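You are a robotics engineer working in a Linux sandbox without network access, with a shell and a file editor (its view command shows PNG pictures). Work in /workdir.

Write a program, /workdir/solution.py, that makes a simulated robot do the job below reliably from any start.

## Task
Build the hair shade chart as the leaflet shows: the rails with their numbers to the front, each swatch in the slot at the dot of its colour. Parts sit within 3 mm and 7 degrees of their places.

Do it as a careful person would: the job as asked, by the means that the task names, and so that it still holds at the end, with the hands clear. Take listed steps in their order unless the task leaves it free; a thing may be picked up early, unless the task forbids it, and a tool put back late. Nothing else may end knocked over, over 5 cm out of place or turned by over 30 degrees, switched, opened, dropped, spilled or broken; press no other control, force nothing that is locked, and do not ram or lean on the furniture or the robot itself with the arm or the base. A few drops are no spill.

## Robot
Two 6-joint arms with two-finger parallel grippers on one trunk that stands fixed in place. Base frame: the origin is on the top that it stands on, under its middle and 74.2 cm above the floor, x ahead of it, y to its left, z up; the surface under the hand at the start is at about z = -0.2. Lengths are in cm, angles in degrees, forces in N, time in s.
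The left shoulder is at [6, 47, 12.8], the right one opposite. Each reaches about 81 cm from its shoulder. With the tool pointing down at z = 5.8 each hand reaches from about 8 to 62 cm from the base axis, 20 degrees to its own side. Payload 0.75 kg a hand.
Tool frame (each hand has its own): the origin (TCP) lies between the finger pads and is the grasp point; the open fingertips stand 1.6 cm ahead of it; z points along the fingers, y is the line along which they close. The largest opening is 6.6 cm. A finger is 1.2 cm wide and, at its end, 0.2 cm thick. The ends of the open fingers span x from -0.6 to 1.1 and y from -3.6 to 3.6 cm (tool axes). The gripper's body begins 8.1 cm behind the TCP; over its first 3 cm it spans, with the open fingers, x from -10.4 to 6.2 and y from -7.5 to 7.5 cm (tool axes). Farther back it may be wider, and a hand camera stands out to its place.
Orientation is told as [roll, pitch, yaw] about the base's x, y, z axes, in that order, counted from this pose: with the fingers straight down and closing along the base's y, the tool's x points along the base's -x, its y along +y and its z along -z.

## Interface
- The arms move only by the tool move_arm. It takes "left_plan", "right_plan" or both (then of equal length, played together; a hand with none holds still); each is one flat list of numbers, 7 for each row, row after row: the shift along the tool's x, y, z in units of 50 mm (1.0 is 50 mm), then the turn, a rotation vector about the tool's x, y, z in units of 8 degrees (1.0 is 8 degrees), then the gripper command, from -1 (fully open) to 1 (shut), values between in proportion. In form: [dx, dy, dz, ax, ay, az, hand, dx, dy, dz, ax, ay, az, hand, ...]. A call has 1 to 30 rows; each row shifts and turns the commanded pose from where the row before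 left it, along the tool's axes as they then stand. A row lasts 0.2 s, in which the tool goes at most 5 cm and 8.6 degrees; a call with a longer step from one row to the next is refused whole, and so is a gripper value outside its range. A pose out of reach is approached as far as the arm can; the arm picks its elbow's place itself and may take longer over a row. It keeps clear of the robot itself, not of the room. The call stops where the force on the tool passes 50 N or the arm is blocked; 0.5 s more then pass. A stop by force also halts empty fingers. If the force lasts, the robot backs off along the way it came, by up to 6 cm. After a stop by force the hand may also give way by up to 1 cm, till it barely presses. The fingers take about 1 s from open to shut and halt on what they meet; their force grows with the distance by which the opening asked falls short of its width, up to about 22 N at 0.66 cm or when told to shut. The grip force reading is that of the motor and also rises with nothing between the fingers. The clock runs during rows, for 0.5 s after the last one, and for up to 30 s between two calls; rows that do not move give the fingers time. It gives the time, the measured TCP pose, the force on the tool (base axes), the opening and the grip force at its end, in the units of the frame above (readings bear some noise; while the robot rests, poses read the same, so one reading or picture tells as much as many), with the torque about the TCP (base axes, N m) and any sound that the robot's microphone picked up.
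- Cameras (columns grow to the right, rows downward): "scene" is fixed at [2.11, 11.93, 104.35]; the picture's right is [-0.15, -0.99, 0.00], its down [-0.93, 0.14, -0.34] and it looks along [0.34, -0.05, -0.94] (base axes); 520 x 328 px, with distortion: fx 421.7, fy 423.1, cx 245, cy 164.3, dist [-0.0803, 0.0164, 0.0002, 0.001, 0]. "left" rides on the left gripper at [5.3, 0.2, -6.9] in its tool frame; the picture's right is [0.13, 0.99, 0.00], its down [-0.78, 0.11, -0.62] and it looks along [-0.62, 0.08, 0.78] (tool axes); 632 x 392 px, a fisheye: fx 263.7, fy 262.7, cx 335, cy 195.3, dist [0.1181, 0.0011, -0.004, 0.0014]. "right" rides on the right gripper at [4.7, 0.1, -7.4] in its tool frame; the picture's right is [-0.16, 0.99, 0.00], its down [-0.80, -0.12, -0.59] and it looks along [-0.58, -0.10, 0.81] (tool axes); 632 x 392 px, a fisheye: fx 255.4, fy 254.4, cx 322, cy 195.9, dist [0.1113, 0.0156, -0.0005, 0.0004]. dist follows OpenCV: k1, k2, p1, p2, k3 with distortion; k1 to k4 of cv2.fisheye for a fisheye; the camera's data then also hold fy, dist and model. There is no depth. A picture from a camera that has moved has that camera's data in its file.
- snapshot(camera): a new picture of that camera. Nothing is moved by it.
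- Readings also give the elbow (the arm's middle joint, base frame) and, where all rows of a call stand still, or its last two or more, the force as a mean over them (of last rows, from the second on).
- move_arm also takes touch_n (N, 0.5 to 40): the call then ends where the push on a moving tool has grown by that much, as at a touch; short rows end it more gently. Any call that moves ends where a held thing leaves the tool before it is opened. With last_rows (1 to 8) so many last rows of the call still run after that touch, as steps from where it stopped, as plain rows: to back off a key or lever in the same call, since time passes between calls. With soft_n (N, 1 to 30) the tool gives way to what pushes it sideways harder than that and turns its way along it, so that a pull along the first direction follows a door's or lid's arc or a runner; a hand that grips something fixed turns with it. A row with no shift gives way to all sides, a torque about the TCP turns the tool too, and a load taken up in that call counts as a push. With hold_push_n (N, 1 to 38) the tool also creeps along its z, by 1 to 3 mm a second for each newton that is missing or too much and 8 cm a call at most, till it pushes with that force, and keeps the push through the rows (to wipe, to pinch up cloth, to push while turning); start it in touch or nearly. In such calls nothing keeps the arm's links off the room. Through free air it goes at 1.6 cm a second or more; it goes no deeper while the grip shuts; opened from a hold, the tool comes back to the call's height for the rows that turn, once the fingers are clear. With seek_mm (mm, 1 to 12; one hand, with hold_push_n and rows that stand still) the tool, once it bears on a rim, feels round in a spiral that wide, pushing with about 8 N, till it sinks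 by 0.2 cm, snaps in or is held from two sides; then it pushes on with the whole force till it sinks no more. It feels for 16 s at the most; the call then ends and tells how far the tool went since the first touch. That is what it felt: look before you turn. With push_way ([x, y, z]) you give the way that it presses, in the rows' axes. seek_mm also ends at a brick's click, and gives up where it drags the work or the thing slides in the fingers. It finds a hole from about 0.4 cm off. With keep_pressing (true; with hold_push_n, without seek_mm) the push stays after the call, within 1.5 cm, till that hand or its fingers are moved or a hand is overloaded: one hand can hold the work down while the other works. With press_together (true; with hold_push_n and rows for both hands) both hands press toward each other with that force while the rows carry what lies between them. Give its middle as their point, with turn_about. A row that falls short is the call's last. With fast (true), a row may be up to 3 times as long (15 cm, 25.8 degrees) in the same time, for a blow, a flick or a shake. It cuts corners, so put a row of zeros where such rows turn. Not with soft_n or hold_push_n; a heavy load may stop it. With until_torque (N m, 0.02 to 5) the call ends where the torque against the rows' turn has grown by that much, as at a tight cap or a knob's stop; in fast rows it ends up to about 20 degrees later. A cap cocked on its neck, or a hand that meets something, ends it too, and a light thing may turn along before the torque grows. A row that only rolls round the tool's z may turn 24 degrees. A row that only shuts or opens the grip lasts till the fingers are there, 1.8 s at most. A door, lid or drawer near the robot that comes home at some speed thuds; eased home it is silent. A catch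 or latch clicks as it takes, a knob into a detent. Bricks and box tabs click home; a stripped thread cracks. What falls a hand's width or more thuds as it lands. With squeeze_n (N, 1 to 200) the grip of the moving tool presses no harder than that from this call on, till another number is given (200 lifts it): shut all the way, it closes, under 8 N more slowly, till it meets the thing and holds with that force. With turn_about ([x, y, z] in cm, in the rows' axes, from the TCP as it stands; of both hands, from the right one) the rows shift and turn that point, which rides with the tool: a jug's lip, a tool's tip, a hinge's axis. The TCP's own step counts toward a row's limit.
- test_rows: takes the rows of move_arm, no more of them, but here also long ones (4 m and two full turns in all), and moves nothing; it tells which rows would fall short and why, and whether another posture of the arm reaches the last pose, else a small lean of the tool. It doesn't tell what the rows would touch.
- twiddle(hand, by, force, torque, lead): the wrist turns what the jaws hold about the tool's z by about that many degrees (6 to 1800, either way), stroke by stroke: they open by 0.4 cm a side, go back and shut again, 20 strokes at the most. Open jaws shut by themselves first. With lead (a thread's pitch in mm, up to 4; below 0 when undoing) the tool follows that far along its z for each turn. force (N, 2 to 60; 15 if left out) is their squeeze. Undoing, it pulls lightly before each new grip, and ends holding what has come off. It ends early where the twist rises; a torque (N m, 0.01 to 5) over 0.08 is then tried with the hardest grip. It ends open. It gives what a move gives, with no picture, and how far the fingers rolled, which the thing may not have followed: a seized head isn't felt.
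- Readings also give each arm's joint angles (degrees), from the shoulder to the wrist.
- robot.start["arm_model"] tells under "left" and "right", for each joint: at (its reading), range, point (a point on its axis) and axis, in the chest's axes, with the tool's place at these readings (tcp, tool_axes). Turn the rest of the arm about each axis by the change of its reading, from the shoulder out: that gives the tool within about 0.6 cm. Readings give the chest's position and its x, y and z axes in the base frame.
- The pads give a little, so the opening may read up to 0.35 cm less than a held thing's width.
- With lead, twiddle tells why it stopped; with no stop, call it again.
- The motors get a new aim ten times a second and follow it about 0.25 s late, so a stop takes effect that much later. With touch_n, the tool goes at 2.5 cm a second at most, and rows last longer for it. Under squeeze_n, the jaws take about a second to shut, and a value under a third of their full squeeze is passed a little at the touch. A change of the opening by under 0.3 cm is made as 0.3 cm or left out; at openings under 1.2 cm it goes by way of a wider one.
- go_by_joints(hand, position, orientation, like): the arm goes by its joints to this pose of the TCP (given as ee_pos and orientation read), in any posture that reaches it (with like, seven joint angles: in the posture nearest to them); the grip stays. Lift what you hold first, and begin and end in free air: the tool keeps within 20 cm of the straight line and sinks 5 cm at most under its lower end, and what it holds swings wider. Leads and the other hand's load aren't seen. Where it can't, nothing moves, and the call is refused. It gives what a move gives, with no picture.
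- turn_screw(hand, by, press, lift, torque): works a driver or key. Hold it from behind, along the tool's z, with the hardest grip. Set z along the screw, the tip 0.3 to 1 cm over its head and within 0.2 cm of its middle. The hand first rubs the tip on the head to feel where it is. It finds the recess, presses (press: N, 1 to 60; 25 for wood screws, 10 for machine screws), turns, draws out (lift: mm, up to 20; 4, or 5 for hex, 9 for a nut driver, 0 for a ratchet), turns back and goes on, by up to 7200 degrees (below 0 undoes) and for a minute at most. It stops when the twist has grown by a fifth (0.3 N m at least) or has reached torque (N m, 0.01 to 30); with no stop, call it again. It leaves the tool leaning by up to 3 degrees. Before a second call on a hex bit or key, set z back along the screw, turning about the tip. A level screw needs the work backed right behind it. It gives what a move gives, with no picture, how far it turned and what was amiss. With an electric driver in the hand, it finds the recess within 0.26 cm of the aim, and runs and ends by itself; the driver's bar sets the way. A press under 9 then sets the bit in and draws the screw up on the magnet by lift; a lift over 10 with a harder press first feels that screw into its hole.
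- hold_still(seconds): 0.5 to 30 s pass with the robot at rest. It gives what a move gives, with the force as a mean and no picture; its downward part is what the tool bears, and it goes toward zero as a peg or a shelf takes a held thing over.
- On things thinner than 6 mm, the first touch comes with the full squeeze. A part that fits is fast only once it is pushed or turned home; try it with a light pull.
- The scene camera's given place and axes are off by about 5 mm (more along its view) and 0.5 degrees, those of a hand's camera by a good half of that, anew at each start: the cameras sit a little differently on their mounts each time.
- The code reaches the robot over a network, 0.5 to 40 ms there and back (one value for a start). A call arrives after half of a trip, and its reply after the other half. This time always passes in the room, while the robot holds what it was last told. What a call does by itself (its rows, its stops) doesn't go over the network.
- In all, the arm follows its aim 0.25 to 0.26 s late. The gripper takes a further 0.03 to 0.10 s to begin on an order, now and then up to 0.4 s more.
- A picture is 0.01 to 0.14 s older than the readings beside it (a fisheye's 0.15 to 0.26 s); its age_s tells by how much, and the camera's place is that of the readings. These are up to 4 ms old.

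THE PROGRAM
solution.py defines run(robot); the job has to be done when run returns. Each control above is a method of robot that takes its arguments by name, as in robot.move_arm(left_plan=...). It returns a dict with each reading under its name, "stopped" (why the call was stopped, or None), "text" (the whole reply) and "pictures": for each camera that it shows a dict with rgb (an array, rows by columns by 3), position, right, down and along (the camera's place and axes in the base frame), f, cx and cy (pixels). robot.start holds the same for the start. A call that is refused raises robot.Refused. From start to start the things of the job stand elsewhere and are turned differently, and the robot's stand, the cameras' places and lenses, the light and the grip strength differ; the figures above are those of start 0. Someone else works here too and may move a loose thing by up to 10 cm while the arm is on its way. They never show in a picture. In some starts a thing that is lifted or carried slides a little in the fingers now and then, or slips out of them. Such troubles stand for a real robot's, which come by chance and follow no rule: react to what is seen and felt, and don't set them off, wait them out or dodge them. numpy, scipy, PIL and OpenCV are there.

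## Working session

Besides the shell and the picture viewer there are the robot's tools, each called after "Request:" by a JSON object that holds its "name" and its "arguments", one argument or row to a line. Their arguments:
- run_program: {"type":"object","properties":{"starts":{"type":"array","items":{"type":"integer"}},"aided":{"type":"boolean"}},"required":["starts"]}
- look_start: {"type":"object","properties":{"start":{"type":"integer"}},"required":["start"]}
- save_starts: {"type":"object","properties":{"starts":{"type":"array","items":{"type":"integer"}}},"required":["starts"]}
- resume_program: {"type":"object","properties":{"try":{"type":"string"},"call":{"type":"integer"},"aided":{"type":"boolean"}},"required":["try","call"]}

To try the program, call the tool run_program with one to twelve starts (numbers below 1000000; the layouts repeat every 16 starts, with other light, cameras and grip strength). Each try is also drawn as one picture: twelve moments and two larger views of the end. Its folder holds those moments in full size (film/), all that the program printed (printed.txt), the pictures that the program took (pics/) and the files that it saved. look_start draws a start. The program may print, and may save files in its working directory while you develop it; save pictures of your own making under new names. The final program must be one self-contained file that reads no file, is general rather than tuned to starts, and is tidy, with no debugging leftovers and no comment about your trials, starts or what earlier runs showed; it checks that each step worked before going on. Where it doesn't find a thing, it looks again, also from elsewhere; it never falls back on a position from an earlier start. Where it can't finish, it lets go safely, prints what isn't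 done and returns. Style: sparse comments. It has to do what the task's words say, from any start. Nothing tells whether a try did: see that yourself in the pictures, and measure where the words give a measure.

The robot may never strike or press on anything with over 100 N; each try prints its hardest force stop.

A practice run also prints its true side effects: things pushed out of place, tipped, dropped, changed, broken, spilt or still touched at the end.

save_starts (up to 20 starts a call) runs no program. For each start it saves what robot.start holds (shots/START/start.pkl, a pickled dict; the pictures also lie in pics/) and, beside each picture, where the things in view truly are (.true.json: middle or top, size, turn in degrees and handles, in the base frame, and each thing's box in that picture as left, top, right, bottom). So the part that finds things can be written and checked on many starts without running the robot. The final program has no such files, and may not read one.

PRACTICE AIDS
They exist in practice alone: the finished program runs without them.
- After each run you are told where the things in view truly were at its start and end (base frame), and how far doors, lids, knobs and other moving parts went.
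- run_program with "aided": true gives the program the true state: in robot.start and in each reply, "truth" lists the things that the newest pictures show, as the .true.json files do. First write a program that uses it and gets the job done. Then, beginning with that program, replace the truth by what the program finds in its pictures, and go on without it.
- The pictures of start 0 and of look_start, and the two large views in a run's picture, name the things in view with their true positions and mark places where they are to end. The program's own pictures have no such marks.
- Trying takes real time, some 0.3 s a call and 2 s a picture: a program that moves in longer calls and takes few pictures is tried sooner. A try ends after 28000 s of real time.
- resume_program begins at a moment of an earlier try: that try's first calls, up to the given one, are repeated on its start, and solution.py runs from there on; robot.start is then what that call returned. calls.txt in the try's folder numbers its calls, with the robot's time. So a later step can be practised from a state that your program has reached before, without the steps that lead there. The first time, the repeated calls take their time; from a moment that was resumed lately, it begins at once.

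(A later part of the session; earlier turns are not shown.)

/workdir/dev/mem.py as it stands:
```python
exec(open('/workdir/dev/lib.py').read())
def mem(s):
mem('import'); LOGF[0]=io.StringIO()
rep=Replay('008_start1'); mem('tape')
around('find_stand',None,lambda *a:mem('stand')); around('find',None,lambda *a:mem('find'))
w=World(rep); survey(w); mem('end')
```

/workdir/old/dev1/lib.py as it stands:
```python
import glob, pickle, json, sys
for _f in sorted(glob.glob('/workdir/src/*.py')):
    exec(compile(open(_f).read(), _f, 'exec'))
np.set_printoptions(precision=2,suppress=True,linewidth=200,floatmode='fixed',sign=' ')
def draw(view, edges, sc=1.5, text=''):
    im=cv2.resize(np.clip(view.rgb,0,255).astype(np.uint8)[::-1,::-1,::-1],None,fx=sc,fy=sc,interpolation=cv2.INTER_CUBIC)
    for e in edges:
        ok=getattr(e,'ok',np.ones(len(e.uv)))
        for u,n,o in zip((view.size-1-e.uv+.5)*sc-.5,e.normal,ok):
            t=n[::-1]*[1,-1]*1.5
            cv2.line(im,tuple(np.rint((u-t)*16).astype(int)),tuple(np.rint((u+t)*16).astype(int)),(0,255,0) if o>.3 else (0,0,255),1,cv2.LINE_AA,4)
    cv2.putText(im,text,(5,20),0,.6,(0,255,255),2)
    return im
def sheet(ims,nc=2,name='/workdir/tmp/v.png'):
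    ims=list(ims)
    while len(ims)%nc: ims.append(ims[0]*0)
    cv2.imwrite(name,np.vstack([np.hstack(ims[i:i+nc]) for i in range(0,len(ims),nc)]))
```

```bash
cd /workdir && cat src/80_job.py; cat dev/debug.py dev/x4.py dev/mk.sh
```

```text
# ---------------------------------------------------------------- handling

NUDGED = spread(0.15, 0.02, 1.5, 3)
SLID = np.array([0.04, 0.01, 0.04, 0.7 * DEG, 2.5 * DEG, 0.2 * DEG])


def bring(thing, *poses, speed=0.5, free=True):
    thing.holder.go(*[T @ inv(thing.local()) for T in poses], speed=speed, free=free)


def rise(arm, height):
    arm.go(shift(height * EZ) @ arm.hand(), speed=0.8)


def holding(arm, hold):
    return abs(arm.gap * arm.world.scale() + 0.1 - hold.width) < 0.15 + 0.15 * hold.width


def watch(world, thing, hold, both=False):
    """Sees, from that hand or from both, how the part lies in the fingers now."""
    arm = thing.holder
    if not holding(arm, hold):
        raise Setback('it slipped from the fingers')
    world.loosen([thing], SLID, arm.tips())
    for eye in (world.other(arm), arm) if both else (arm,):
        world.look(eye, (thing.parent, SHOVED, world.stand.pose()), (thing, SLID * (20, 1, 15, 3, 6, 1), arm.tips()))


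def take(world, plan, thing):
    arm, hold = plan.arm, plan.hold
    depth = hold.depth(thing.shape, thing.pose())
    arm.set_gap(hold.gap + 1)
    travel(world, arm, hold.hand(arm, shift((depth + 1.5) * EZ) @ thing.pose()))
    world.loosen([thing], spread(0.12, 0.01, 0.1, 1.2), thing.pose())
    moved = gone(world, [world.look(arm, (thing, 3 * NUDGED, thing.pose()))])
    if thing.match < least_match(thing.shape) and thing not in moved:
        moved.append(thing)
    for other in moved:
        other.lose()
    if moved:
        raise Setback(f'the {moved[0].name} is not where it was')
    arm.set_gap(hold.gap)
    for height in (depth + 0.4, min(0.6 * depth, 1), 0):
        arm.go(hold.hand(arm, shift(height * EZ) @ thing.pose()), speed=0.5)
    arm.open(0)
    if not holding(arm, hold):
        thing.lose()
        raise Setback('the fingers missed it')
    world.loosen([thing], NUDGED, shift(thing.pose()[:3, 3]))
    world.look(arm)
    thing.pass_to(arm)
    thing.clamp(hold)
    lifted = shift(2.8 * EZ) @ thing.pose()
    try:
        bring(thing, lifted)
    except Setback:
        bring(thing, lifted, speed=0.25)
    watch(world, thing, hold)


def release(world, plan, thing, rest):
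    """Lets go of a part that should come to rest at this pose, withdraws the hand and sees from two sides if it did."""
    arm, depth = plan.arm, plan.hold.depth(thing.shape, thing.pose())
    arm.open(plan.hold.gap)
    thing.put(rest, UNSETTLED)
    rise(arm, depth + 1.5)
    locate(world, thing, rest, [world.look(arm), world.look(world.other(arm))])


def set_down(world, plan, thing):
    travel(world, plan.arm, shift(2 * EZ) @ plan.spot @ inv(thing.local()))
    watch(world, thing, plan.hold)
    bring(thing, shift(0.5 * EZ) @ plan.spot)
    for press in (0.08, 0.2):
        bring(thing, shift(-press * EZ) @ plan.spot, speed=0.2, free=False)
        if (thing.pose() - plan.spot)[2, 3] < 0.15:
            break
    release(world, plan, thing, plan.spot)


def swinging(thing, first, last, reach):
    """Poses from first to last between which the wrist swings the part to and fro along x."""
    arm, poses = thing.holder, []
    wrist = apply(inv(thing.local()), arm.chain.wrist * arm.world.scale())
    for i in range(6 if reach else 0):
        swing = turn(EY, (-1) ** i * reach / wrist[2] / DEG)
        poses.append(first @ from_twist(to_twist(inv(first) @ last) * (i + 1) / 6) @ shift(wrist) @ swing @ shift(-wrist))
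    return poses + [last]


def engage(world, plan, thing, fit, attempt):
    """One go at getting all the lead points through their mouths."""
    slant, depth = (max(plan.roll, fit.slant[0]), fit.slant[1]), fit.depth(plan.roll)
    swing, long = fit.swing * min(1 + attempt / 2, 2), len(fit.leads) > 1
    landing, stop = min(1 + attempt / 4, 1.5) * np.array([fit.landing, fit.stop])

    def at(aside, height, tilt=slant):
        return fit.pose(thing.home(), aside, height, tilt)

    def push(*poses, speed):
        bring(thing, *poses, speed=speed, free=False)
        world.loosen(world.family(world.stand), spread(0.06, 0, 0, 0.25), world.stand.pose())
        world.loosen(world.family(thing.parent), spread(0.02, 0, 0, 0.1), thing.parent.pose())

    for height in (0.6, 0.4, 0.3, 0.25):
        bring(thing, at(landing, height))
        off = np.abs(fit.miss(thing)[0, :2] - landing).max()
        if off < fit.aim:
            break
    if off > 0.45:
        return False
    dip = swinging(thing, at(landing, 0.2), at(landing, -0.3), swing)
    for further in (1, 1.7, 2.2):
        push(*dip, at(stop * further, -0.55), at(stop / 2, -0.8), speed=0.2)
        if long:
            watch(world, thing, plan.hold, thing is world.sign)
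        miss, dip = fit.miss(thing)[0], []
        if miss[2] > -0.08:
            return False
        if miss[2] < -0.4 and not (long and miss[:2] @ unit(stop) < -0.08):
            break
    for _ in range(2):
        aside = np.clip(fit.miss(thing)[0, :2], -np.abs(stop), np.abs(stop))
        push(*swinging(thing, thing.pose(), at(aside, -depth, (plan.roll, 0)), swing), speed=0.4)
        watch(world, thing, plan.hold, thing is world.sign or attempt > 0)
        least = -fit.miss(thing)[:, 2].max()
        if not 0.33 < least < depth - 0.4:
            break
    return least > 0.33 and (np.abs(fit.miss(thing)[:, :2]) < (0.5, 0.7)).all()


def insert(world, plan, thing):
    arm, fit = plan.arm, fit_of(thing.shape, plan.arm)

    def above():
        return fit.pose(thing.home(), fit.landing, 1.3, (max(plan.roll, fit.slant[0]), fit.slant[1]))

    travel(world, arm, above() @ inv(thing.local()))
    for attempt in range(10 if thing is world.sign else 5):
        watch(world, thing, plan.hold, thing is world.sign or attempt > 0)
        if thing.shape is SWATCH and tilt_of(inv(arm.hand()) @ plan.hold.hand(arm, thing.pose())) > 15:
            raise Setback('it has turned in the fingers')
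        try:
            if engage(world, plan, thing, fit, attempt):
                break
        except Setback:
            if not holding(arm, plan.hold):
                raise
        bring(thing, shift(max(0, 0.6 - fit.miss(thing)[:, 2].min()) * EZ) @ thing.pose(), above())
    else:
        raise Setback('it does not go in')
    release(world, plan, thing, thing.home())


def let_go(world, plan, thing, source):
    """Frees the hand after a setback. A part that it still holds is put down first, on a free spot or where it was."""
    arm, hold = plan.arm, plan.hold
    if thing.holder and holding(arm, hold):
        places = product([-11.5], range(-32, 30, 6)) if thing.shape is SWATCH else product(range(-10, 9, 2), [29])
        obstacles = Solids(world.placed([thing]))
        plan.spot = min(free_spots(world, thing, places), default=source,
                        key=lambda spot: approach_cost(arm, thing.shape, hold, [spot], obstacles) + abs(spot[1, 3]) / 20)
        with suppress(Setback):
            rise(arm, 2)
            set_down(world, plan, thing)
            return thing.lose()
    with suppress(Setback):
        arm.open(max(hold.gap, arm.gap + 0.6))
    if thing.holder:
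        thing.lose()
    rise(arm, 6)


def carry(world, plan, thing):
    source = thing.pose()
    park(world, world.other(plan.arm))
    try:
        take(world, plan, thing)
        (insert if plan.spot is None else set_down)(world, plan, thing)
    except Setback:
        let_go(world, plan, thing, source)
        raise


# ---------------------------------------------------------------- the job

def install(world, thing):
    for _ in range(7):
        if thing.mounted or thing.parent not in world.family(world.stand):
            return
        try:
            for lost in world.things:
                if lost.rest is None and not lost.searched:
                    search(world, lost)
                    lost.searched = True
            plan = Plan(np.inf) if thing.rest is None else plan_step(world, thing)
            if plan.cost > 60:
                return
            carry(world, plan, thing)
        except Setback as setback:
            print(f'{thing.name}: {setback}')


def fill(world, row):
    """Fills a rail outwards from where the right arm's reach ends, so that no swatch is in a camera's way."""
    row, far = sorted(row, key=lambda swatch: -swatch.seat[1]), []
    while row and row[0].rest is not None and plan_step(world, row[0]).spot is not None:
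        far.insert(0, row.pop(0))
    for swatch in far + row:
        install(world, swatch)


def inspect(world):
    """Checks from four sides that every part still sits in its place."""
    views = []
    for arm in world.arms:
        park(world, arm)
    for arm in world.arms:
        views += tour(world, arm, [(-6, 7 * arm.side, 21, -20 * arm.side, -5)])
        park(world, arm)
        views.append(world.look(arm))
    for thing in world.family(world.stand)[1:]:
        if thing.parent.rest is not None:
            locate(world, thing, thing.home(), views)


def build(world):
    survey(world)
    for _ in range(3):
        for thing in [world.sign] + world.rails:
            install(world, thing)
        for rail, row in zip(world.rails[::-1], world.rows[::-1]):
            fill(world, [swatch for swatch in row if rail.mounted and not swatch.mounted])
        done = world.family(world.stand)
        inspect(world)
        if world.family(world.stand) == done:
            break


def run(robot):
    world = World(robot)
    try:
        build(world)
    except (Setback, robot.Refused) as setback:
        print(f'Stopped: {setback}')
    left = [thing.name for thing in world.things[2:] if thing not in world.family(world.stand)]
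    print('Not in place: ' + ', '.join(left) if left else 'The chart is complete.')

# ---- development only
import pickle, traceback, os
np.set_printoptions(precision=2,suppress=True,linewidth=200,floatmode='fixed',sign=' ')
TAPE=[]; TAPEF=[]; LOOKS={}; LOGF=[None]; NLOOK=[0]; OUT=['.']; CLOCK=[0,0]
def log(*a):
    if LOGF[0] is None: LOGF[0]=open(OUT[0]+'/log.txt','w')
    print('[%d]'%CLOCK[1],*[('%.2f'%v if isinstance(v,(float,np.floating)) else v) for v in a],file=LOGF[0],flush=True)
class Rec:
    def __init__(s,r): s.r=r; s.start=r.start; s.Refused=r.Refused; TAPEF.append(open('tape.pkl','wb')); s.keep(('start',{},s.pack(r.start)))
    def keep(s,x): pickle.dump(x,TAPEF[-1]); TAPEF[-1].flush(); TAPE[:]=TAPE[-5:]+[x]
    def pack(s,r):
        d=dict(r); d['pictures']={k:{**v,'rgb':cv2.imencode('.png',v['rgb'])[1]} for k,v in (r.get('pictures') or {}).items()}; return d
    def __getattr__(s,n):
        def f(**k):
            CLOCK[1]+=1
            r=getattr(s.r,n)(**k); s.keep((n,k,s.pack(r))); CLOCK[0]=r.get('time_s',CLOCK[0])
            extra=[l for l in r['text'].split('\n') if not l.startswith(('time_s','left_','right_','chest','left joints allow','right joints allow'))]
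            if n!='snapshot' and (r['stopped'] or extra): log('REPLY',n,r['stopped'],' | '.join(extra)[:400])
            return r
        return f
def draw(view, edges, sc=1.5, text=''):
    im=cv2.resize(np.clip(view.rgb,0,255).astype(np.uint8)[::-1,::-1,::-1],None,fx=sc,fy=sc,interpolation=cv2.INTER_CUBIC)
    for e in edges:
        ok=getattr(e,'ok',np.ones(len(e.uv)))
        for u,n,o in zip((view.size-1-e.uv+.5)*sc-.5,e.normal,ok):
            t=n[::-1]*[1,-1]*1.5
            cv2.line(im,tuple(np.rint((u-t)*16).astype(int)),tuple(np.rint((u+t)*16).astype(int)),(0,255,0) if o>.3 else (0,0,255),1,cv2.LINE_AA,4)
    cv2.putText(im,text,(5,20),0,.6,(0,255,255),2)
    return im
_look=World.look
def _dlook(s,arm,*d):
    t=time.process_time(); v=_look(s,arm,*d); n=CLOCK[1]
    cv2.imwrite(OUT[0]+'/v%04d.jpg'%n,draw(v,v.edges.values(),1.5,'%d %s'%(n,arm.name)),[1,88])
    log('look',arm.name,'stand %.2f'%s.stand.match,*['%s %.2f/%d'%(t.name.split()[0],t.match,t.seen) for t in s.known() if t is not s.stand and (t.holder or (t.seen>12 and t.match<.5))])
    LOOKS[n]=dict(arm=arm.name,camera=v.camera,scale=s.scale(),hands={a.name:(a.hand(),a.gap,a.mount) for a in s.arms},things={t.name:(t.pose(),t.holder and t.holder.name,t.match,t.seen) for t in s.known()})
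    return v
World.look=_dlook
def wrap(main):
    def run(robot):
        t=time.time()
        try: main(Rec(robot))
        except Exception: log(traceback.format_exc()); print(traceback.format_exc()[-600:])
        finally: pickle.dump(LOOKS,open('looks.pkl','wb')); pickle.dump(GO,open('go.pkl','wb')); log('real %.0f cpu %.0f mb %d'%(time.time()-t,time.process_time(),__import__('resource').getrusage(0).ru_maxrss/1024))
    return run
def save(w,name):
    pickle.dump(dict(x=w.state.x,P=w.state.P,origin=w.origin,things=[(t.rest,t.seat,t.mounted,t.holder and t.holder.name) for t in w.things],colours=[t.colours for t in w.things],
        arms=[{k:getattr(a,k) for k in ('q','aim','grip','joints','zero','mount','gap')}|{'ch':a.chain.__dict__} for a in w.arms]),open(name,'wb'))
def load(w,name):
    d=pickle.load(open(name,'rb')); w.state.x,w.state.P,w.origin=d['x'],d['P'],d['origin']
    for t,(t.rest,t.seat,t.mounted,h) in zip(w.things,d['things']): t.holder=h and getattr(w,h)
    for t,c in zip(w.things,d.get('colours',[])): t.colours=c
    for a,v in zip(w.arms,d['arms']): a.chain.__dict__.update(v.pop('ch')); a.__dict__.update(v)
    return w
def pstr(p):
    if p.hold is None: return 'none'
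    h=p.hold
    return '%s c%.1f %s w%.1f sp%.1f lean %d cam %d roll %d %s'%(p.arm.name,p.cost,h.grip[:3,3].round(1).tolist(),h.width,h.gap-h.width,h.lean,h.camera,p.roll,'' if p.spot is None else 'spot %s tilt %d'%(p.spot[:3,3],tilt_of(p.spot)))
def tw(T): return to_twist(T)/[1,1,1,DEG,DEG,DEG]
def rel(arm, hold, T): return tw(inv(arm.hand() @ inv(hold.hand(arm, np.eye(4))) @ hold.grip) @ T @ hold.grip)
def around(name,before=None,after=None,owner=None):
    f=getattr(owner,name) if owner else globals()[name]
    def g(*a,**k):
        if before: before(*a,**k)
        r=f(*a,**k)
        if after: after(r,*a,**k)
        return r
    if owner: setattr(owner,name,g)
    else: globals()[name]=g
GO=[]
def _ago(r,a,*goals,speed=2.5,free=True):
    GO[-1].update(want=a.joints_for(goals[-1]),got=a.joints,speed=speed,free=free)
    t=[t for t in a.world.things if t.holder is a]
    tq=None if free else [x for x in TAPE[-5:] if x[0]=='move_arm'][-1][2][a.name+'_ft_torque']
    m=t and fit_of(t[0].shape,a).miss(t[0])
    if t and abs(m).max()<4: log('  air ' if free else '  push',*m,a.force.tolist(),*([] if free else [tq]))
    elif speed<1: log('  go',(a.tips()-goals[-1]@shift(TIP*a.world.scale()))[:3,3],a.force.tolist())
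around('go',lambda a,*g,**k:GO.append(dict(call=CLOCK[1],arm=a.name,start=a.joints,n=len(g))),_ago,Arm)
around('watch',None,lambda r,w,t,h,*a:log('watch',t.holder.gap*w.scale(),t.match,rel(t.holder,h,t.pose())))
around('engage',None,lambda r,*a:log('IN' if r else 'OUT'))
around('carry',lambda w,p,t:(save(w,'w%d.pkl'%CLOCK[1]),log('=====',t.name,pstr(p))))
def _aloc(r,w,t,rest,v):
    alt=max([x for x in r if not near(t.shape,x[0],rest)],key=lambda x:x[1],default=(rest,0))
    log('placed' if len(v)==2 else 'final',t.name.split()[0],'LOST' if t.rest is None else 'HOME' if t.mounted else 'AWAY','%.2f'%r[0][1],tw(inv(rest)@(r[0][0] if t.rest is None else t.pose())),'alt %.2f'%alt[1],tw(inv(rest)@alt[0])[:3],'st',tw(w.stand.pose())[[0,1,5]])
around('locate',None,_aloc)
around('search',lambda w,t:(save(w,'w%d.pkl'%CLOCK[1]),log('SEARCH',t.name,t.last)),lambda r,w,t:log('FOUND',t.rest is not None and tw(t.pose())))
around('inspect',lambda w:(save(w,'w%d.pkl'%CLOCK[1]),log('INSPECT')))
_print=print
def print(*a,**k):
    if not k and len(a)==1 and LOGF[0] not in (None,__import__('sys').stdout) and not hasattr(LOGF[0],'getvalue'): log('SETBACK' if ':' in a[0] else 'SAID',a[0])
    _print(*a,**k)
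main=run
run=wrap(main)
#!/bin/bash
cd /workdir; cat src/*.py dev/debug.py "$@" > solution.py; python3 -c "exec(open('solution.py').read())"
```

```bash
cd /workdir && export OMP_NUM_THREADS=1 && sed -i 's/thing.clamp(hold)$/thing.clamp(hold.grip)/' src/80_job.py && rm -f w*.pkl && cat dev/smoke.py dev/lib.py dev/ed.py dev/sum.py dev/lg.sh dev/v.py dev/mem.py && bash dev/mk.sh dev/x4.py && time python3 dev/smoke.py dev/x4.py 008_start1 | tail -20
```

```text
# runs main() of a dev script against a fake robot that follows commands exactly; pictures tell nothing
exec(open('/workdir/dev/lib.py').read())
exec(open(sys.argv[1]).read())
run_=sys.argv[2] if len(sys.argv)>2 else RUNS[3]
class Fake:
    class Refused(Exception): pass
    def __init__(s): s.start=Replay(run_).start; s.w=None
    def move_arm(s,**k):
        r=dict(s.start); r['pictures']={}; r['text']='time_s'; r['stopped']=None
        for a in s.w.arms:
            q=a.joints
            if a.name+'_plan' in k:
                assert len(k[a.name+'_plan'])<=210
                rows=np.array(k[a.name+'_plan']).reshape(-1,7); aim=AIM[a.name]
                for x in rows:
                    aim=aim@from_twist(np.r_[x[:3]*5,x[3:6]*8*DEG]); c=a.chain.inverse(aim); m,h=a.play(c); q=np.clip(q,c-m-h,c-m+h)
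                AIM[a.name]=aim
            T=a.chain.forward(q)
            r[a.name+'_ee_pos']=T[:3,3]; r[a.name+'_orientation']=Rotation.from_matrix((T@DOWN)[:3,:3]).as_euler('xyz',degrees=True)
            r[a.name+'_joint angles']=np.insert((q-a.zero)/DEG*[-a.side,1,1,-a.side,1,-a.side],2,0)
            r[a.name+'_finger_gap']=max((1-a.grip)*3.3,getattr(a,'fake',0))
        return r
AIM={}
around('send',lambda a,*x,**k:AIM.update({a.name:a.aim}),None,Arm)
def survey(w): load(w,'/workdir/tmp/w_%s.pkl'%run_); F.w=w
def _l(s,arm,*d):
    CLOCK[1]+=1
    for t in s.things: t.match,t.seen=1,50
World.look=_l
gone=lambda w,v:[]
def locate(w,t,rest,v): t.mounted=near(t.shape,rest,t.home())
holding=lambda a,h:True
F=Fake(); os.chdir('/workdir/tmp/out'); main(Rec(F))
import glob, pickle, json, sys
for _f in sorted(glob.glob('/workdir/src/*.py'))+['/workdir/dev/debug.py']:
    exec(compile(open(_f).read(), _f, 'exec'))
OUT[0]='/workdir/tmp/out'; os.makedirs(OUT[0],exist_ok=True); LOGF[0]=sys.stdout
time.sleep=lambda s:None
def unpack(r):
    d=dict(r); d['pictures']={k:{**v,'rgb':cv2.imdecode(v['rgb'],1)} for k,v in r['pictures'].items()}; return d
def read_tape(run):
    f=open(f'/workdir/runs/{run}/tape.pkl','rb'); out=[]
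    try:
        while True: out.append(pickle.load(f))
    except Exception: return out[0] if isinstance(out[0],list) else out
class Replay:
    class Refused(Exception): pass
    def __init__(s,run): s.tape=read_tape(run); s.start=unpack(s.tape[0][2]); s.i=0; s.last=s.start
    def __getattr__(s,n):
        def f(**k):
            while s.i+1<len(s.tape) and s.tape[s.i+1][0]!='snapshot': s.i+=1; s.last=s.tape[s.i][2]
            if n!='snapshot': return s.last
            s.i+=1; CLOCK[1]=s.i; return unpack(s.tape[s.i][2])
        return f
def sheet(ims,nc=2,name='/workdir/tmp/v.png'):
    ims=list(ims)
    while len(ims)%nc: ims.append(ims[0]*0)
    cv2.imwrite(name,np.vstack([np.hstack(ims[i:i+nc]) for i in range(0,len(ims),nc)]))
import io
RUNS=['008_start0','008_start1','008_start2','008_start3','008_start8','009_start5','009_start7','009_start12','009_start15']
def truths(rep):
    d={}
    for n,k,r in rep.tape:
        t=r.get('truth')
        if t is None: continue
        yield n,t
def moves(run,name):
    """(call, kind, nrows, cmd joints, read joints, rotated?, force) for each move of an arm."""
    rep=Replay(run); ch=Chain(rep.start,name); aim=None; out=[]
    for i,(n,k,r) in enumerate(rep.tape):
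        if n=='go_by_joints' and k['hand']==name: aim=read_pose(k['position'],k['orientation']); rows=np.ones((1,7))
        elif n=='move_arm' and name+'_plan' in k and aim is not None:
            rows=np.array(k[name+'_plan']).reshape(-1,7)
            for x in rows: aim=aim@from_twist(np.r_[x[:3]*5,x[3:6]*8*DEG])
        else: continue
        T=read_pose(r[name+'_ee_pos'],r[name+'_orientation'])
        if r['stopped']: aim=None; continue
        out.append((i,len(rows),ch.inverse(aim)/DEG,ch.inverse(T)/DEG,bool(np.abs(rows[:,3:6]).max()>0),np.array(r[name+'_wrist_force'])))
    return out
def at_call(run,ck,n):
    """World from checkpoint ck, with the replay set so that the next snapshot is call n."""
    rep=Replay(run); w=load(World(rep),'/workdir/runs/%s/w%d.pkl'%(run,ck))
    for nme,k,r in rep.tape[ck+1:n]:
        for a in w.arms:
            if a.name+'_plan' in k: a.note(r)
    rep.i=n-1
    return w
class Done(Exception): pass
def swatch_views(run):
    global find
    keep=find; got=[]
    def f(w,kind,views,lo,hi):
        if kind[0].shape is SWATCH: got.extend([views,lo,hi]); raise Done
        return True
    find=f; old=LOGF[0]; LOGF[0]=io.StringIO(); w=World(Replay(run))
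    try: survey(w)
    except Done: pass
    find=keep; LOGF[0]=old
    return w,*got
def sub(f,*pairs):
    f='/workdir/'+f; s=open(f).read()
    for a,b in pairs:
        assert a in s,(f,a); s=s.replace(a,b)
    open(f,'w').write(s)
def span(f,a,b,new):
    f='/workdir/'+f; s=open(f).read(); i=s.index(a); j=s.index(b,i) if b else len(s)
    open(f,'w').write(s[:i]+new+s[j:])
# sum.py RUNPREFIX : one line a start: attempts for each carry
import sys,glob,re
for d in sorted(glob.glob('/workdir/runs/%s*'%sys.argv[1]),key=lambda s:(s.split('_start')[0],int(s.split('start')[-1]))):
    out='';real=''
    try: L=open(d+'/log.txt').read().split('\n')
    except OSError: continue
    for l in L:
        w=l.split()
        if len(w)<2: continue
        if w[1]=='=====': out+=' '+w[2][:3]+('>' if 'spot' in l else '')
        elif w[1]=='OUT': out+='x%s'%(w[0] if not out.endswith(('x',']')) else '')
        elif w[1]=='REPLY': out+='!'
        elif w[1]=='SETBACK': out+='{%s %s}'%(w[0],' '.join(w[2:]))
        elif w[1]=='real': real=' '.join(w)
    print(d.split('/')[-1],out,real)
#!/bin/bash
# lg.sh RUN lo hi
grep -v ' look ' /workdir/runs/$1/log.txt | awk -v lo=$2 -v hi=$3 '{n=substr($1,2)+0; if(n>=lo && n<=hi) print}' | cut -c1-${4:-110}
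import sys,cv2,numpy as np
d=sys.argv[1]; d=d if '/' in d else 'runs/'+d; mode=sys.argv[2]; nc=int(sys.argv[3])
ims=[cv2.imread('/workdir/%s/v%04d.jpg'%(d,int(i))) for i in sys.argv[4:]]
if mode=='c':
    for im in ims: im[150:175,270:400]=im[:25,:130]
    ims=[im[150:,270:690] for im in ims]
else: ims=[cv2.resize(im,None,fx=float(mode),fy=float(mode),interpolation=cv2.INTER_AREA) for im in ims]
while len(ims)%nc: ims.append(ims[0]*0)
cv2.imwrite('/workdir/tmp/v.png',np.vstack([np.hstack(ims[i:i+nc]) for i in range(0,len(ims),nc)]))
exec(open('/workdir/dev/lib.py').read())
def mem(s):
mem('import'); LOGF[0]=io.StringIO()
rep=Replay('008_start1'); mem('tape')
around('find_stand',None,lambda *a:mem('stand')); around('find',None,lambda *a:mem('find'))
w=World(rep); survey(w); mem('end')
[471]   push [-0.15 -0.15 -0.97] [0.3, 0.0, 0.7] [-0.04, -0.02, -0.04]
[472] watch 0.00 1 [-0.00 -0.00 -0.00 -0.00  0.00  0.00]
[472] IN
[474]   go [ 0.01 -0.00  0.04] [0.3, 0.0, 0.7]
[476] ===== white swatch right c-0.9 [0.0, 0.0, 2.1] w1.2 sp1.0 lean 10 cam 1 roll 0 
[479]   go [ 0.00 -0.00  0.00] [0.3, 0.0, 0.7]
[480]   go [ 0.00 -0.00  0.00] [0.3, 0.0, 0.7]
[481]   go [ 0.00 -0.00  0.00] [0.3, 0.0, 0.7]
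[484]   go [ 0.00  0.00  0.02] [0.3, 0.0, 0.7]
[485] watch 0.00 1 [-0.00  0.00 -0.00 -0.00  0.01  0.00]
[486]   air  [ 0.30  0.35  1.30] [0.3, 0.0, 0.7]
[487] watch 0.00 1 [-0.00  0.00 -0.00 -0.00  0.01  0.00]
[488]   air  [ 0.30  0.35  0.60] [0.3, 0.0, 0.7]
[489]   push [-0.15 -0.15 -0.80] [0.3, 0.0, 0.7] [-0.04, -0.02, -0.04]
[490]   push [-0.15 -0.15 -0.97] [0.3, 0.0, 0.7] [-0.04, -0.02, -0.04]
[491] watch 0.00 1 [-0.00  0.00 -0.00 -0.00  0.01  0.00]
[491] IN
[493]   go [ 0.01 -0.00  0.03] [0.3, 0.0, 0.7]
[495] INSPECT
The chart is complete.
real	0m9.302s
user	0m9.193s
sys	0m0.098s
```

```bash
cd /workdir && export OMP_NUM_THREADS=1 && python3 dev/mem.py; mkdir -p old/src_019 && cp src/*.py old/src_019/; df -h /workdir | tail -1; du -sh runs; free -m
```

```text
import 96364 kB peak 96364 kB cpu 0.3
tape 107888 kB peak 107888 kB cpu 0.4
stand 164504 kB peak 194032 kB cpu 1.1
find 219612 kB peak 259080 kB cpu 3.8
find 219612 kB peak 259080 kB cpu 8.5
find 277944 kB peak 314384 kB cpu 11.9
end 277944 kB peak 314384 kB cpu 11.9
/dev/vda        252G  6.5G   75G   8% /
4.9G	runs
               total        used        free      shared  buff/cache   available
Mem:            3984         411        3423          13         383        3572
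Swap:              0           0           0
```

Request:
{"name": "run_program", "arguments": {
  "starts": [104,105,106,107,108,110,111,112],
  "aided": true
}}

```text
start 104: the program ran to its end; ended at 1000 s after 456 calls; force stops 0; side effects: none; picture: runs/019_start104/film.png
truly, at the start (base frame, cm): header sign middle [47.5, 28.2, 5.4], turned 84.0 degrees; natural shade rail middle [32.7, 29.8, 0.9], turned 84.0 degrees; hair swatch middle [28.6, -16.6, 3.6], turned -105.0 degrees; hair swatch middle [20.8, -31.0, 3.6], turned -96.0 degrees; hair swatch middle [29.6, -27.1, 3.6], turned 90.0 degrees; hair swatch middle [21.8, -21.5, 3.6], turned -96.0 degrees; hair swatch middle [26.9, -30.6, 3.6], turned -85.0 degrees; warm shade rail middle [39.5, 30.0, 0.9], turned 90.0 degrees; hair swatch middle [37.5, -32.7, 3.6], turned -96.0 degrees; hair swatch middle [28.6, -36.6, 3.6], turned -96.0 degrees; hair swatch middle [21.3, -26.2, 3.6], turned -96.0 degrees; hair swatch middle [20.3, -35.7, 3.6], turned -96.0 degrees; hair swatch middle [35.9, -27.0, 3.6], turned 76.0 degrees; cool shade rail middle [25.9, 30.5, 0.9], turned -96.0 degrees; hair swatch middle [37.0, -37.5, 3.6], turned -93.0 degrees; hair swatch middle [22.3, -16.8, 3.6], turned -96.0 degrees
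truly, at the end (base frame, cm): header sign middle [41.1, 0.1, 10.5], turned 84.0 degrees; natural shade rail middle [27.4, 1.5, 2.3], turned -96.0 degrees; hair swatch middle [28.8, 10.1, 5.4], turned -98.0 degrees; hair swatch middle [28.3, 5.8, 5.4], turned -96.0 degrees; hair swatch middle [27.8, 1.5, 5.4], turned 84.0 degrees; hair swatch middle [27.4, -2.9, 5.4], turned -96.0 degrees; hair swatch middle [26.9, -7.2, 5.4], turned -96.0 degrees; warm shade rail middle [32.3, 1.0, 4.3], turned -96.0 degrees; hair swatch middle [33.6, 9.6, 7.4], turned -96.0 degrees; hair swatch middle [33.2, 5.3, 7.4], turned -97.0 degrees; hair swatch middle [32.7, 0.9, 7.4], turned -96.0 degrees; hair swatch middle [32.3, -3.4, 7.4], turned -96.0 degrees; hair swatch middle [31.8, -7.7, 7.4], turned 84.0 degrees; cool shade rail middle [37.3, 0.5, 6.3], turned -96.0 degrees; hair swatch middle [38.6, 9.1, 9.4], turned -96.0 degrees; hair swatch middle [38.2, 4.8, 9.4], turned -96.0 degrees
The chart is complete.

start 105: the program ran to its end; ended at 1077 s after 478 calls; force stops 0; side effects: none; picture: runs/019_start105/film.png
truly, at the start (base frame, cm): header sign middle [48.7, 26.1, 5.6], turned 76.0 degrees; natural shade rail middle [34.8, 31.0, 1.2], turned 72.0 degrees; hair swatch middle [23.5, -25.3, 3.8], turned 76.0 degrees; hair swatch middle [14.3, -27.8, 3.8], turned -104.0 degrees; hair swatch middle [25.8, -16.3, 3.8], turned -104.0 degrees; hair swatch middle [16.6, -18.8, 3.8], turned -104.0 degrees; hair swatch middle [29.2, -36.4, 3.8], turned -101.0 degrees; warm shade rail middle [41.1, 28.1, 1.2], turned 76.0 degrees; hair swatch middle [31.5, -27.4, 3.8], turned -108.0 degrees; hair swatch middle [30.4, -31.9, 3.8], turned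 76.0 degrees; hair swatch middle [15.5, -23.3, 3.8], turned -104.0 degrees; hair swatch middle [13.2, -32.4, 3.8], turned -104.0 degrees; hair swatch middle [21.2, -34.4, 3.8], turned -104.0 degrees; cool shade rail middle [27.9, 31.4, 1.2], turned -104.0 degrees; hair swatch middle [32.7, -22.9, 3.8], turned -102.0 degrees; hair swatch middle [17.8, -14.2, 3.8], turned -104.0 degrees
truly, at the end (base frame, cm): header sign middle [38.2, -0.3, 10.7], turned 76.0 degrees; natural shade rail middle [25.3, 2.9, 2.6], turned -104.0 degrees; hair swatch middle [27.9, 11.2, 5.6], turned 76.0 degrees; hair swatch middle [26.8, 7.0, 5.6], turned -104.0 degrees; hair swatch middle [25.7, 2.9, 5.6], turned -104.0 degrees; hair swatch middle [24.7, -1.3, 5.6], turned -104.0 degrees; hair swatch middle [23.6, -5.5, 5.6], turned -104.0 degrees; warm shade rail middle [30.0, 1.7, 4.5], turned -104.0 degrees; hair swatch middle [32.5, 9.9, 7.6], turned -105.0 degrees; hair swatch middle [31.5, 5.8, 7.6], turned 76.0 degrees; hair swatch middle [30.4, 1.6, 7.6], turned -104.0 degrees; hair swatch middle [29.4, -2.5, 7.6], turned -104.0 degrees; hair swatch middle [28.3, -6.7, 7.6], turned -104.0 degrees; cool shade rail middle [34.7, 0.5, 6.5], turned -104.0 degrees; hair swatch middle [37.2, 8.7, 9.5], turned -104.0 degrees; hair swatch middle [36.2, 4.6, 9.5], turned -104.0 degrees
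The chart is complete.

start 106: the program ran to its end; ended at 992 s after 454 calls; force stops 0; side effects: none; picture: runs/019_start106/film.png
truly, at the start (base frame, cm): header sign middle [48.3, 29.6, 5.2], turned 80.0 degrees; natural shade rail middle [41.0, 29.2, 0.8], turned 73.0 degrees; hair swatch middle [35.1, -24.9, 3.4], turned 74.0 degrees; hair swatch middle [18.0, -26.6, 3.4], turned -100.0 degrees; hair swatch middle [27.8, -18.9, 3.4], turned 85.0 degrees; hair swatch middle [19.6, -17.4, 3.4], turned -100.0 degrees; hair swatch middle [35.9, -20.3, 3.4], turned -107.0 degrees; warm shade rail middle [34.7, 33.2, 0.8], turned 83.0 degrees; hair swatch middle [36.7, -15.7, 3.4], turned 80.0 degrees; hair swatch middle [33.4, -34.1, 3.4], turned 80.0 degrees; hair swatch middle [18.8, -22.0, 3.4], turned -100.0 degrees; hair swatch middle [17.2, -31.2, 3.4], turned -100.0 degrees; hair swatch middle [26.1, -28.0, 3.4], turned -100.0 degrees; cool shade rail middle [27.2, 33.4, 0.8], turned -100.0 degrees; hair swatch middle [34.3, -29.5, 3.4], turned -100.0 degrees; hair swatch middle [20.5, -12.8, 3.4], turned -100.0 degrees
truly, at the end (base frame, cm): header sign middle [39.8, 2.5, 10.2], turned 80.0 degrees; natural shade rail middle [26.7, 4.9, 2.2], turned -100.0 degrees; hair swatch middle [28.6, 13.2, 5.2], turned 80.0 degrees; hair swatch middle [27.9, 9.0, 5.2], turned -100.0 degrees; hair swatch middle [27.1, 4.8, 5.2], turned 80.0 degrees; hair swatch middle [26.4, 0.6, 5.2], turned -101.0 degrees; hair swatch middle [25.6, -3.6, 5.2], turned -100.0 degrees; warm shade rail middle [31.5, 4.0, 4.1], turned -100.0 degrees; hair swatch middle [33.4, 12.3, 7.2], turned 80.0 degrees; hair swatch middle [32.6,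 8.1, 7.2], turned 80.0 degrees; hair swatch middle [31.9, 3.9, 7.2], turned -100.0 degrees; hair swatch middle [31.1, -0.3, 7.2], turned -100.0 degrees; hair swatch middle [30.4, -4.5, 7.2], turned -100.0 degrees; cool shade rail middle [36.3, 3.1, 6.0], turned -100.0 degrees; hair swatch middle [38.3, 11.5, 9.1], turned -100.0 degrees; hair swatch middle [37.5, 7.3, 9.1], turned -100.0 degrees
The chart is complete.

start 107: the program ran to its end; ended at 1097 s after 507 calls; force stops 0; side effects: none; picture: runs/019_start107/film.png
truly, at the start (base frame, cm): header sign middle [50.4, 25.8, 6.1], turned 81.0 degrees; natural shade rail middle [36.3, 28.5, 1.6], turned 78.0 degrees; hair swatch middle [27.1, -27.6, 4.2], turned 81.0 degrees; hair swatch middle [20.5, -31.3, 4.2], turned -99.0 degrees; hair swatch middle [28.0, -37.3, 4.2], turned 80.0 degrees; hair swatch middle [22.1, -22.0, 4.2], turned -99.0 degrees; hair swatch middle [28.0, -22.2, 4.2], turned 77.0 degrees; warm shade rail middle [42.5, 26.1, 1.6], turned 72.0 degrees; hair swatch middle [38.5, -24.7, 4.2], turned -106.0 degrees; hair swatch middle [37.1, -19.6, 4.2], turned 88.0 degrees; hair swatch middle [21.3, -26.6, 4.2], turned -99.0 degrees; hair swatch middle [19.8, -35.9, 4.2], turned -99.0 degrees; hair swatch middle [31.1, -18.7, 4.2], turned -94.0 degrees; cool shade rail middle [29.1, 29.3, 1.6], turned -99.0 degrees; hair swatch middle [33.8, -38.9, 4.2], turned 89.0 degrees; hair swatch middle [22.9, -17.4, 4.2], turned -99.0 degrees
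truly, at the end (base frame, cm): header sign middle [41.9, -1.7, 11.2], turned 81.0 degrees; natural shade rail middle [29.0, 0.5, 3.0], turned -99.0 degrees; hair swatch middle [30.8, 9.0, 6.1], turned 81.0 degrees; hair swatch middle [30.1, 4.7, 6.1], turned -99.0 degrees; hair swatch middle [29.4, 0.5, 6.1], turned 81.0 degrees; hair swatch middle [28.7, -3.8, 6.1], turned -99.0 degrees; hair swatch middle [28.0, -8.0, 6.1], turned 81.0 degrees; warm shade rail middle [33.8, -0.3, 5.0], turned -99.0 degrees; hair swatch middle [35.6, 8.2, 8.1], turned -99.0 degrees; hair swatch middle [34.9, 3.9, 8.1], turned 81.0 degrees; hair swatch middle [34.2, -0.4, 8.1], turned -99.0 degrees; hair swatch middle [33.5, -4.6, 8.1], turned -99.0 degrees; hair swatch middle [32.8, -8.9, 8.1], turned -99.0 degrees; cool shade rail middle [38.7, -1.1, 6.9], turned -100.0 degrees; hair swatch middle [40.5, 7.3, 10.0], turned 80.0 degrees; hair swatch middle [39.8, 3.1, 10.0], turned -100.0 degrees
The chart is complete.

start 108: the program ran to its end; ended at 1010 s after 463 calls; force stops 0; side effects: none; picture: runs/019_start108/film.png
truly, at the start (base frame, cm): header sign middle [39.4, 27.9, 5.5], turned 100.0 degrees; natural shade rail middle [25.2, 25.5, 1.2], turned 100.0 degrees; hair swatch middle [44.7, -22.5, 3.7], turned -84.0 degrees; hair swatch middle [30.2, -34.4, 3.7], turned -80.0 degrees; hair swatch middle [41.6, -18.0, 3.7], turned 85.0 degrees; hair swatch middle [28.7, -25.3, 3.7], turned -80.0 degrees; hair swatch middle [47.1, -36.1, 3.7], turned 100.0 degrees; warm shade rail middle [30.9, 27.5, 1.2], turned 102.0 degrees; hair swatch middle [37.5, -28.4, 3.7], turned -80.0 degrees; hair swatch middle [35.9, -19.4, 3.7],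 turned 96.0 degrees; hair swatch middle [29.4, -29.8, 3.7], turned -80.0 degrees; hair swatch middle [31.0, -38.9, 3.7], turned -80.0 degrees; hair swatch middle [38.3, -33.0, 3.7], turned -80.0 degrees; cool shade rail middle [18.6, 24.3, 1.2], turned -80.0 degrees; hair swatch middle [43.4, -27.6, 3.7], turned -67.0 degrees; hair swatch middle [27.9, -20.8, 3.7], turned -80.0 degrees
truly, at the end (base frame, cm): header sign middle [40.6, -0.1, 10.5], turned -80.0 degrees; natural shade rail middle [27.8, -2.3, 2.5], turned -80.0 degrees; hair swatch middle [26.7, 6.1, 5.5], turned -80.0 degrees; hair swatch middle [27.4, 1.9, 5.5], turned -81.0 degrees; hair swatch middle [28.2, -2.2, 5.5], turned 100.0 degrees; hair swatch middle [28.9, -6.4, 5.5], turned -79.0 degrees; hair swatch middle [29.7, -10.6, 5.5], turned 100.0 degrees; warm shade rail middle [32.5, -1.4, 4.4], turned -80.0 degrees; hair swatch middle [31.4, 7.0, 7.4], turned -80.0 degrees; hair swatch middle [32.1, 2.8, 7.4], turned 100.0 degrees; hair swatch middle [32.9, -1.3, 7.4], turned -80.0 degrees; hair swatch middle [33.6, -5.5, 7.4], turned -80.0 degrees; hair swatch middle [34.3, -9.7, 7.4], turned -80.0 degrees; cool shade rail middle [37.2, -0.6, 6.3], turned -80.0 degrees; hair swatch middle [36.2, 7.7, 9.4], turned -80.0 degrees; hair swatch middle [36.9, 3.6, 9.4], turned -80.0 degrees
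The chart is complete.

start 110: the program ran to its end; ended at 930 s after 401 calls; force stops 0; side effects: none; picture: runs/019_start110/film.png
truly, at the start (base frame, cm): header sign middle [51.9, 29.8, 5.5], turned 83.0 degrees; natural shade rail middle [45.4, 30.2, 1.2], turned -90.0 degrees; hair swatch middle [42.1, -24.5, 3.7], turned 83.0 degrees; hair swatch middle [25.4, -27.2, 3.7], turned -97.0 degrees; hair swatch middle [40.5, -15.4, 3.7], turned 90.0 degrees; hair swatch middle [26.5, -18.0, 3.7], turned -97.0 degrees; hair swatch middle [38.8, -33.3, 3.7], turned 96.0 degrees; warm shade rail middle [37.7, 30.6, 1.2], turned -97.0 degrees; hair swatch middle [34.0, -23.6, 3.7], turned -100.0 degrees; hair swatch middle [34.5, -19.0, 3.7], turned 80.0 degrees; hair swatch middle [25.9, -22.6, 3.7], turned -97.0 degrees; hair swatch middle [24.9, -31.7, 3.7], turned -97.0 degrees; hair swatch middle [35.1, -14.4, 3.7], turned 83.0 degrees; cool shade rail middle [31.0, 32.3, 1.2], turned -97.0 degrees; hair swatch middle [30.9, -32.7, 3.7], turned -99.0 degrees; hair swatch middle [27.0, -13.5, 3.7], turned -97.0 degrees
truly, at the end (base frame, cm): header sign middle [45.1, 2.7, 10.4], turned 83.0 degrees; natural shade rail middle [37.0, 28.5, 2.9], turned -89.0 degrees; hair swatch middle [42.1, -24.5, 3.7], turned 83.0 degrees; hair swatch middle [25.4, -27.2, 3.7], turned -97.0 degrees; hair swatch middle [40.5, -15.4, 3.7], turned 90.0 degrees; hair swatch middle [26.5, -18.0, 3.7], turned -97.0 degrees; hair swatch middle [38.8, -33.3, 3.7], turned 96.0 degrees; warm shade rail middle [37.8, 30.6, 1.2], turned -96.0 degrees; hair swatch middle [34.0, -23.5, 3.7], turned -100.0 degrees; hair swatch middle [34.5,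 -19.0, 3.7], turned 80.0 degrees; hair swatch middle [25.9, -22.6, 3.7], turned -97.0 degrees; hair swatch middle [24.9, -31.7, 3.7], turned -97.0 degrees; hair swatch middle [35.1, -14.4, 3.7], turned 83.0 degrees; cool shade rail middle [41.7, 3.1, 6.3], turned -97.0 degrees; hair swatch middle [43.1, 11.4, 9.3], turned -97.0 degrees; hair swatch middle [42.6, 7.2, 9.3], turned -97.0 degrees
natural rail: stopped in row 17 (left hand): the held thing left the tool; the commanded pose is now the measured one
cool rail: stopped in row 6 (left hand): the held thing left the tool; the commanded pose is now the measured one
Not in place: natural rail, warm rail, black swatch, brown swatch, gold swatch, beige swatch, white swatch, red swatch, orange swatch, yellow swatch, pink swatch, cream swatch

start 111: the program ran to its end; ended at 1013 s after 480 calls; force stops 0; side effects: none; picture: runs/019_start111/film.png
truly, at the start (base frame, cm): header sign middle [40.0, 27.7, 6.0], turned 98.0 degrees; natural shade rail middle [33.2, 27.0, 1.6], turned 104.0 degrees; hair swatch middle [44.1, -23.4, 4.2], turned 98.0 degrees; hair swatch middle [29.2, -35.1, 4.2], turned -82.0 degrees; hair swatch middle [45.5, -32.6, 4.2], turned -83.0 degrees; hair swatch middle [27.8, -25.8, 4.2], turned -82.0 degrees; hair swatch middle [36.6, -29.2, 4.2], turned -82.0 degrees; warm shade rail middle [24.5, 27.1, 1.6], turned 98.0 degrees; hair swatch middle [35.9, -38.7, 4.2], turned 107.0 degrees; hair swatch middle [39.4, -33.1, 4.2], turned -70.0 degrees; hair swatch middle [28.5, -30.5, 4.2], turned -82.0 degrees; hair swatch middle [29.9, -39.7, 4.2], turned -82.0 degrees; hair swatch middle [46.2, -37.2, 4.2], turned -78.0 degrees; cool shade rail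 middle [18.9, 24.6, 1.6], turned -82.0 degrees; hair swatch middle [44.8, -28.0, 4.2], turned 98.0 degrees; hair swatch middle [27.1, -21.2, 4.2], turned -82.0 degrees
truly, at the end (base frame, cm): header sign middle [40.6, -0.7, 11.0], turned 99.0 degrees; natural shade rail middle [27.5, -2.6, 3.0], turned -81.0 degrees; hair swatch middle [26.6, 6.0, 6.0], turned 99.0 degrees; hair swatch middle [27.3, 1.7, 6.0], turned -81.0 degrees; hair swatch middle [27.9, -2.5, 6.0], turned -81.0 degrees; hair swatch middle [28.5, -6.7, 6.0], turned -81.0 degrees; hair swatch middle [29.1, -10.9, 6.0], turned -81.0 degrees; warm shade rail middle [32.3, -1.9, 4.9], turned -81.0 degrees; hair swatch middle [31.4, 6.6, 8.0], turned 99.0 degrees; hair swatch middle [32.0, 2.4, 8.0], turned -81.0 degrees; hair swatch middle [32.7, -1.8, 8.0], turned -81.0 degrees; hair swatch middle [33.3, -6.0, 8.0], turned -81.0 degrees; hair swatch middle [34.0, -10.2, 8.0], turned -81.0 degrees; cool shade rail middle [37.0, -1.2, 6.9], turned -82.0 degrees; hair swatch middle [36.2, 7.3, 9.9], turned 98.0 degrees; hair swatch middle [36.8, 3.0, 9.9], turned -82.0 degrees
The chart is complete.

start 112: the program ran to its end; ended at 1327 s after 622 calls; force stops 0; side effects: none; picture: runs/019_start112/film.png
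truly, at the start (base frame, cm): header sign middle [45.9, 39.4, 5.9], turned 96.0 degrees; natural shade rail middle [38.5, 39.5, 1.4], turned 88.0 degrees; hair swatch middle [37.3, -13.0, 4.1], turned 96.0 degrees; hair swatch middle [29.8, -23.3, 4.1], turned -84.0 degrees; hair swatch middle [38.2, -22.5, 4.1], turned 90.0 degrees; hair swatch middle [28.8, -13.8, 4.1], turned -84.0 degrees; hair swatch middle [38.7, -27.2, 4.1], turned -84.0 degrees; warm shade rail middle [29.2, 39.0, 1.4], turned 96.0 degrees; hair swatch middle [45.7, -12.1, 4.1], turned 96.0 degrees; hair swatch middle [45.2, -7.4, 4.1], turned 96.0 degrees; hair swatch middle [29.3, -18.6, 4.1], turned -84.0 degrees; hair swatch middle [30.2, -28.1, 4.1], turned -84.0 degrees; hair swatch middle [39.7, -16.6, 4.1], turned 94.0 degrees; cool shade rail middle [22.2, 38.3, 1.4], turned -84.0 degrees; hair swatch middle [46.6, -21.7, 4.1], turned 96.0 degrees; hair swatch middle [28.4, -9.0, 4.1], turned -84.0 degrees
truly, at the end (base frame, cm): header sign middle [43.1, 11.3, 11.1], turned 96.0 degrees; natural shade rail middle [29.6, 9.9, 2.8], turned -84.0 degrees; hair swatch middle [29.0, 18.7, 6.0], turned 96.0 degrees; hair swatch middle [29.5, 14.3, 6.0], turned -84.0 degrees; hair swatch middle [30.0, 10.0, 6.0], turned 96.0 degrees; hair swatch middle [30.5, 5.6, 6.0], turned -84.0 degrees; hair swatch middle [31.0, 1.3, 6.0], turned -84.0 degrees; warm shade rail middle [34.5, 10.5, 4.8], turned -84.0 degrees; hair swatch middle [34.0, 19.2, 8.0], turned 96.0 degrees; hair swatch middle [34.4, 14.8, 8.0], turned 96.0 degrees; hair swatch middle [34.9, 10.5, 8.0], turned -84.0 degrees; hair swatch middle [35.4, 6.2, 8.0], turned -84.0 degrees; hair swatch middle [35.9, 1.8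, 8.0], turned 96.0 degrees; cool shade rail middle [39.5, 10.9, 6.8], turned -84.0 degrees; hair swatch middle [39.0, 19.7, 10.0], turned 96.0 degrees; hair swatch middle [39.5, 15.3, 10.0], turned -84.0 degrees
cool rail: stopped in row 8 (left hand): the held thing left the tool; the commanded pose is now the measured one
The chart is complete.
```

```bash
cd /workdir; python3 dev/sum.py 019; bash dev/lg.sh 019_start110 50 135 150 | head -80
```

```text
019_start104  hea nat war coo pur blu tea gre gre red ora yel pin cre bla bro gol bei whi [456] real 1467 cpu 61 mb 479
019_start105  hea nat war coo purx[153] blu tea gre gre red ora yel pin crex[351] bla bro gol bei whi [478] real 1743 cpu 64 mb 501
019_start106  hea nat war coo pur blu tea gre gre red ora yel pin cre bla bro gol bei whi [454] real 1541 cpu 63 mb 497
019_start107  hea nat war coo blu> blu pur> pur tea gre gre red ora yel pin cre bla bro gol bei whi [507] real 1719 cpu 72 mb 506
019_start108  hea nat war coo purx[160] blu tea gre gre red ora yel pin cre bla bro gol bei whix[439] [463] real 1585 cpu 69 mb 498
019_start110  hea nat!{[73] natural rail: stopped in row 17 (left hand): the held thing left the tool; the commanded pose is now the measured one} coo!{[214] cool rail: stopped in row 6 (left hand): the held thing left the tool; the commanded pose is now the measured one} coo blu> blu pur> pur tea gre gre{[401] Not in place: natural rail, warm rail, black swatch, brown swatch, gold swatch, beige swatch, white swatch, red swatch, orange swatch, yellow swatch, pink swatch, cream swatch} [401] real 1210 cpu 134 mb 769
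019_start111  hea nat war coo purx[163] blu tea gre gre red ora yel pin cre bla bro gol bei whi [480] real 1635 cpu 62 mb 517
019_start112  heax[54] nat war coo!{[140] cool rail: stopped in row 8 (left hand): the held thing left the tool; the commanded pose is now the measured one} coox[168] tea> tea blu> blu pur> pur gre gre ora> ora red> red yel pin cre bla> bla bro gol bei whi [622] real 1949 cpu 85 mb 491
[50]   air  [ 0.22  0.54  0.45] [ 0.17  0.50  1.76] [4.1, -2.2, -0.4]
[52]   push [ 0.05 -0.12 -0.63] [ 0.03 -0.16  0.72] [3.8, -2.8, 0.4] [0.08, 0.01, -0.06]
[54] watch 0.42 0.70 [-0.00 -0.18 -0.49  0.78 -0.28 -0.45]
[55]   push [ 0.00 -0.05 -1.54] [-0.04 -0.05 -1.58] [3.6, -3.5, -1.3] [-0.03, -0.22, -0.08]
[57] watch 0.42 0.65 [-0.01 -0.18 -0.50  0.62 -0.39 -0.77]
[57] IN
[59]   go [-0.12 -0.02 -0.07] [-0.1, 0.0, -1.7]
[61] placed header HOME 0.81 [-0.03  0.02 -0.00  0.05  0.18 -0.06] alt 0.49 [-0.82  0.13  0.03] st [ 0.02  0.01  0.04]
[61] ===== natural rail left c-0.5 [-1.1, 0.0, 0.8] w1.7 sp0.8 lean 0 cam 1 roll 0 
[64]   go [ 0.08 -0.04 -0.07] [1.1, -0.4, 0.9]
[65]   go [-0.08  0.04 -0.14] [1.4, -0.3, 0.9]
[66]   go [ 0.03 -0.06  0.14] [-0.8, -0.8, 1.9]
[69]   go [-0.19  0.09 -0.48] [0.0, 0.4, -4.4]
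[70] watch 1.62 0.96 [ 0.01  0.02 -0.08  0.20 -0.49 -0.14]
[71] REPLY move_arm stopped in row 17 (left hand): the held thing left the tool; the commanded pose is now the measured one stopped in row 17 (left ha
[73]   go [-0.03  0.06 -0.24] [1.3, 0.5, -1.2]
[73] SETBACK natural rail: stopped in row 17 (left hand): the held thing left the tool; the commanded pose is now the measured one
[73] SEARCH natural rail [-1.83 20.38]
```

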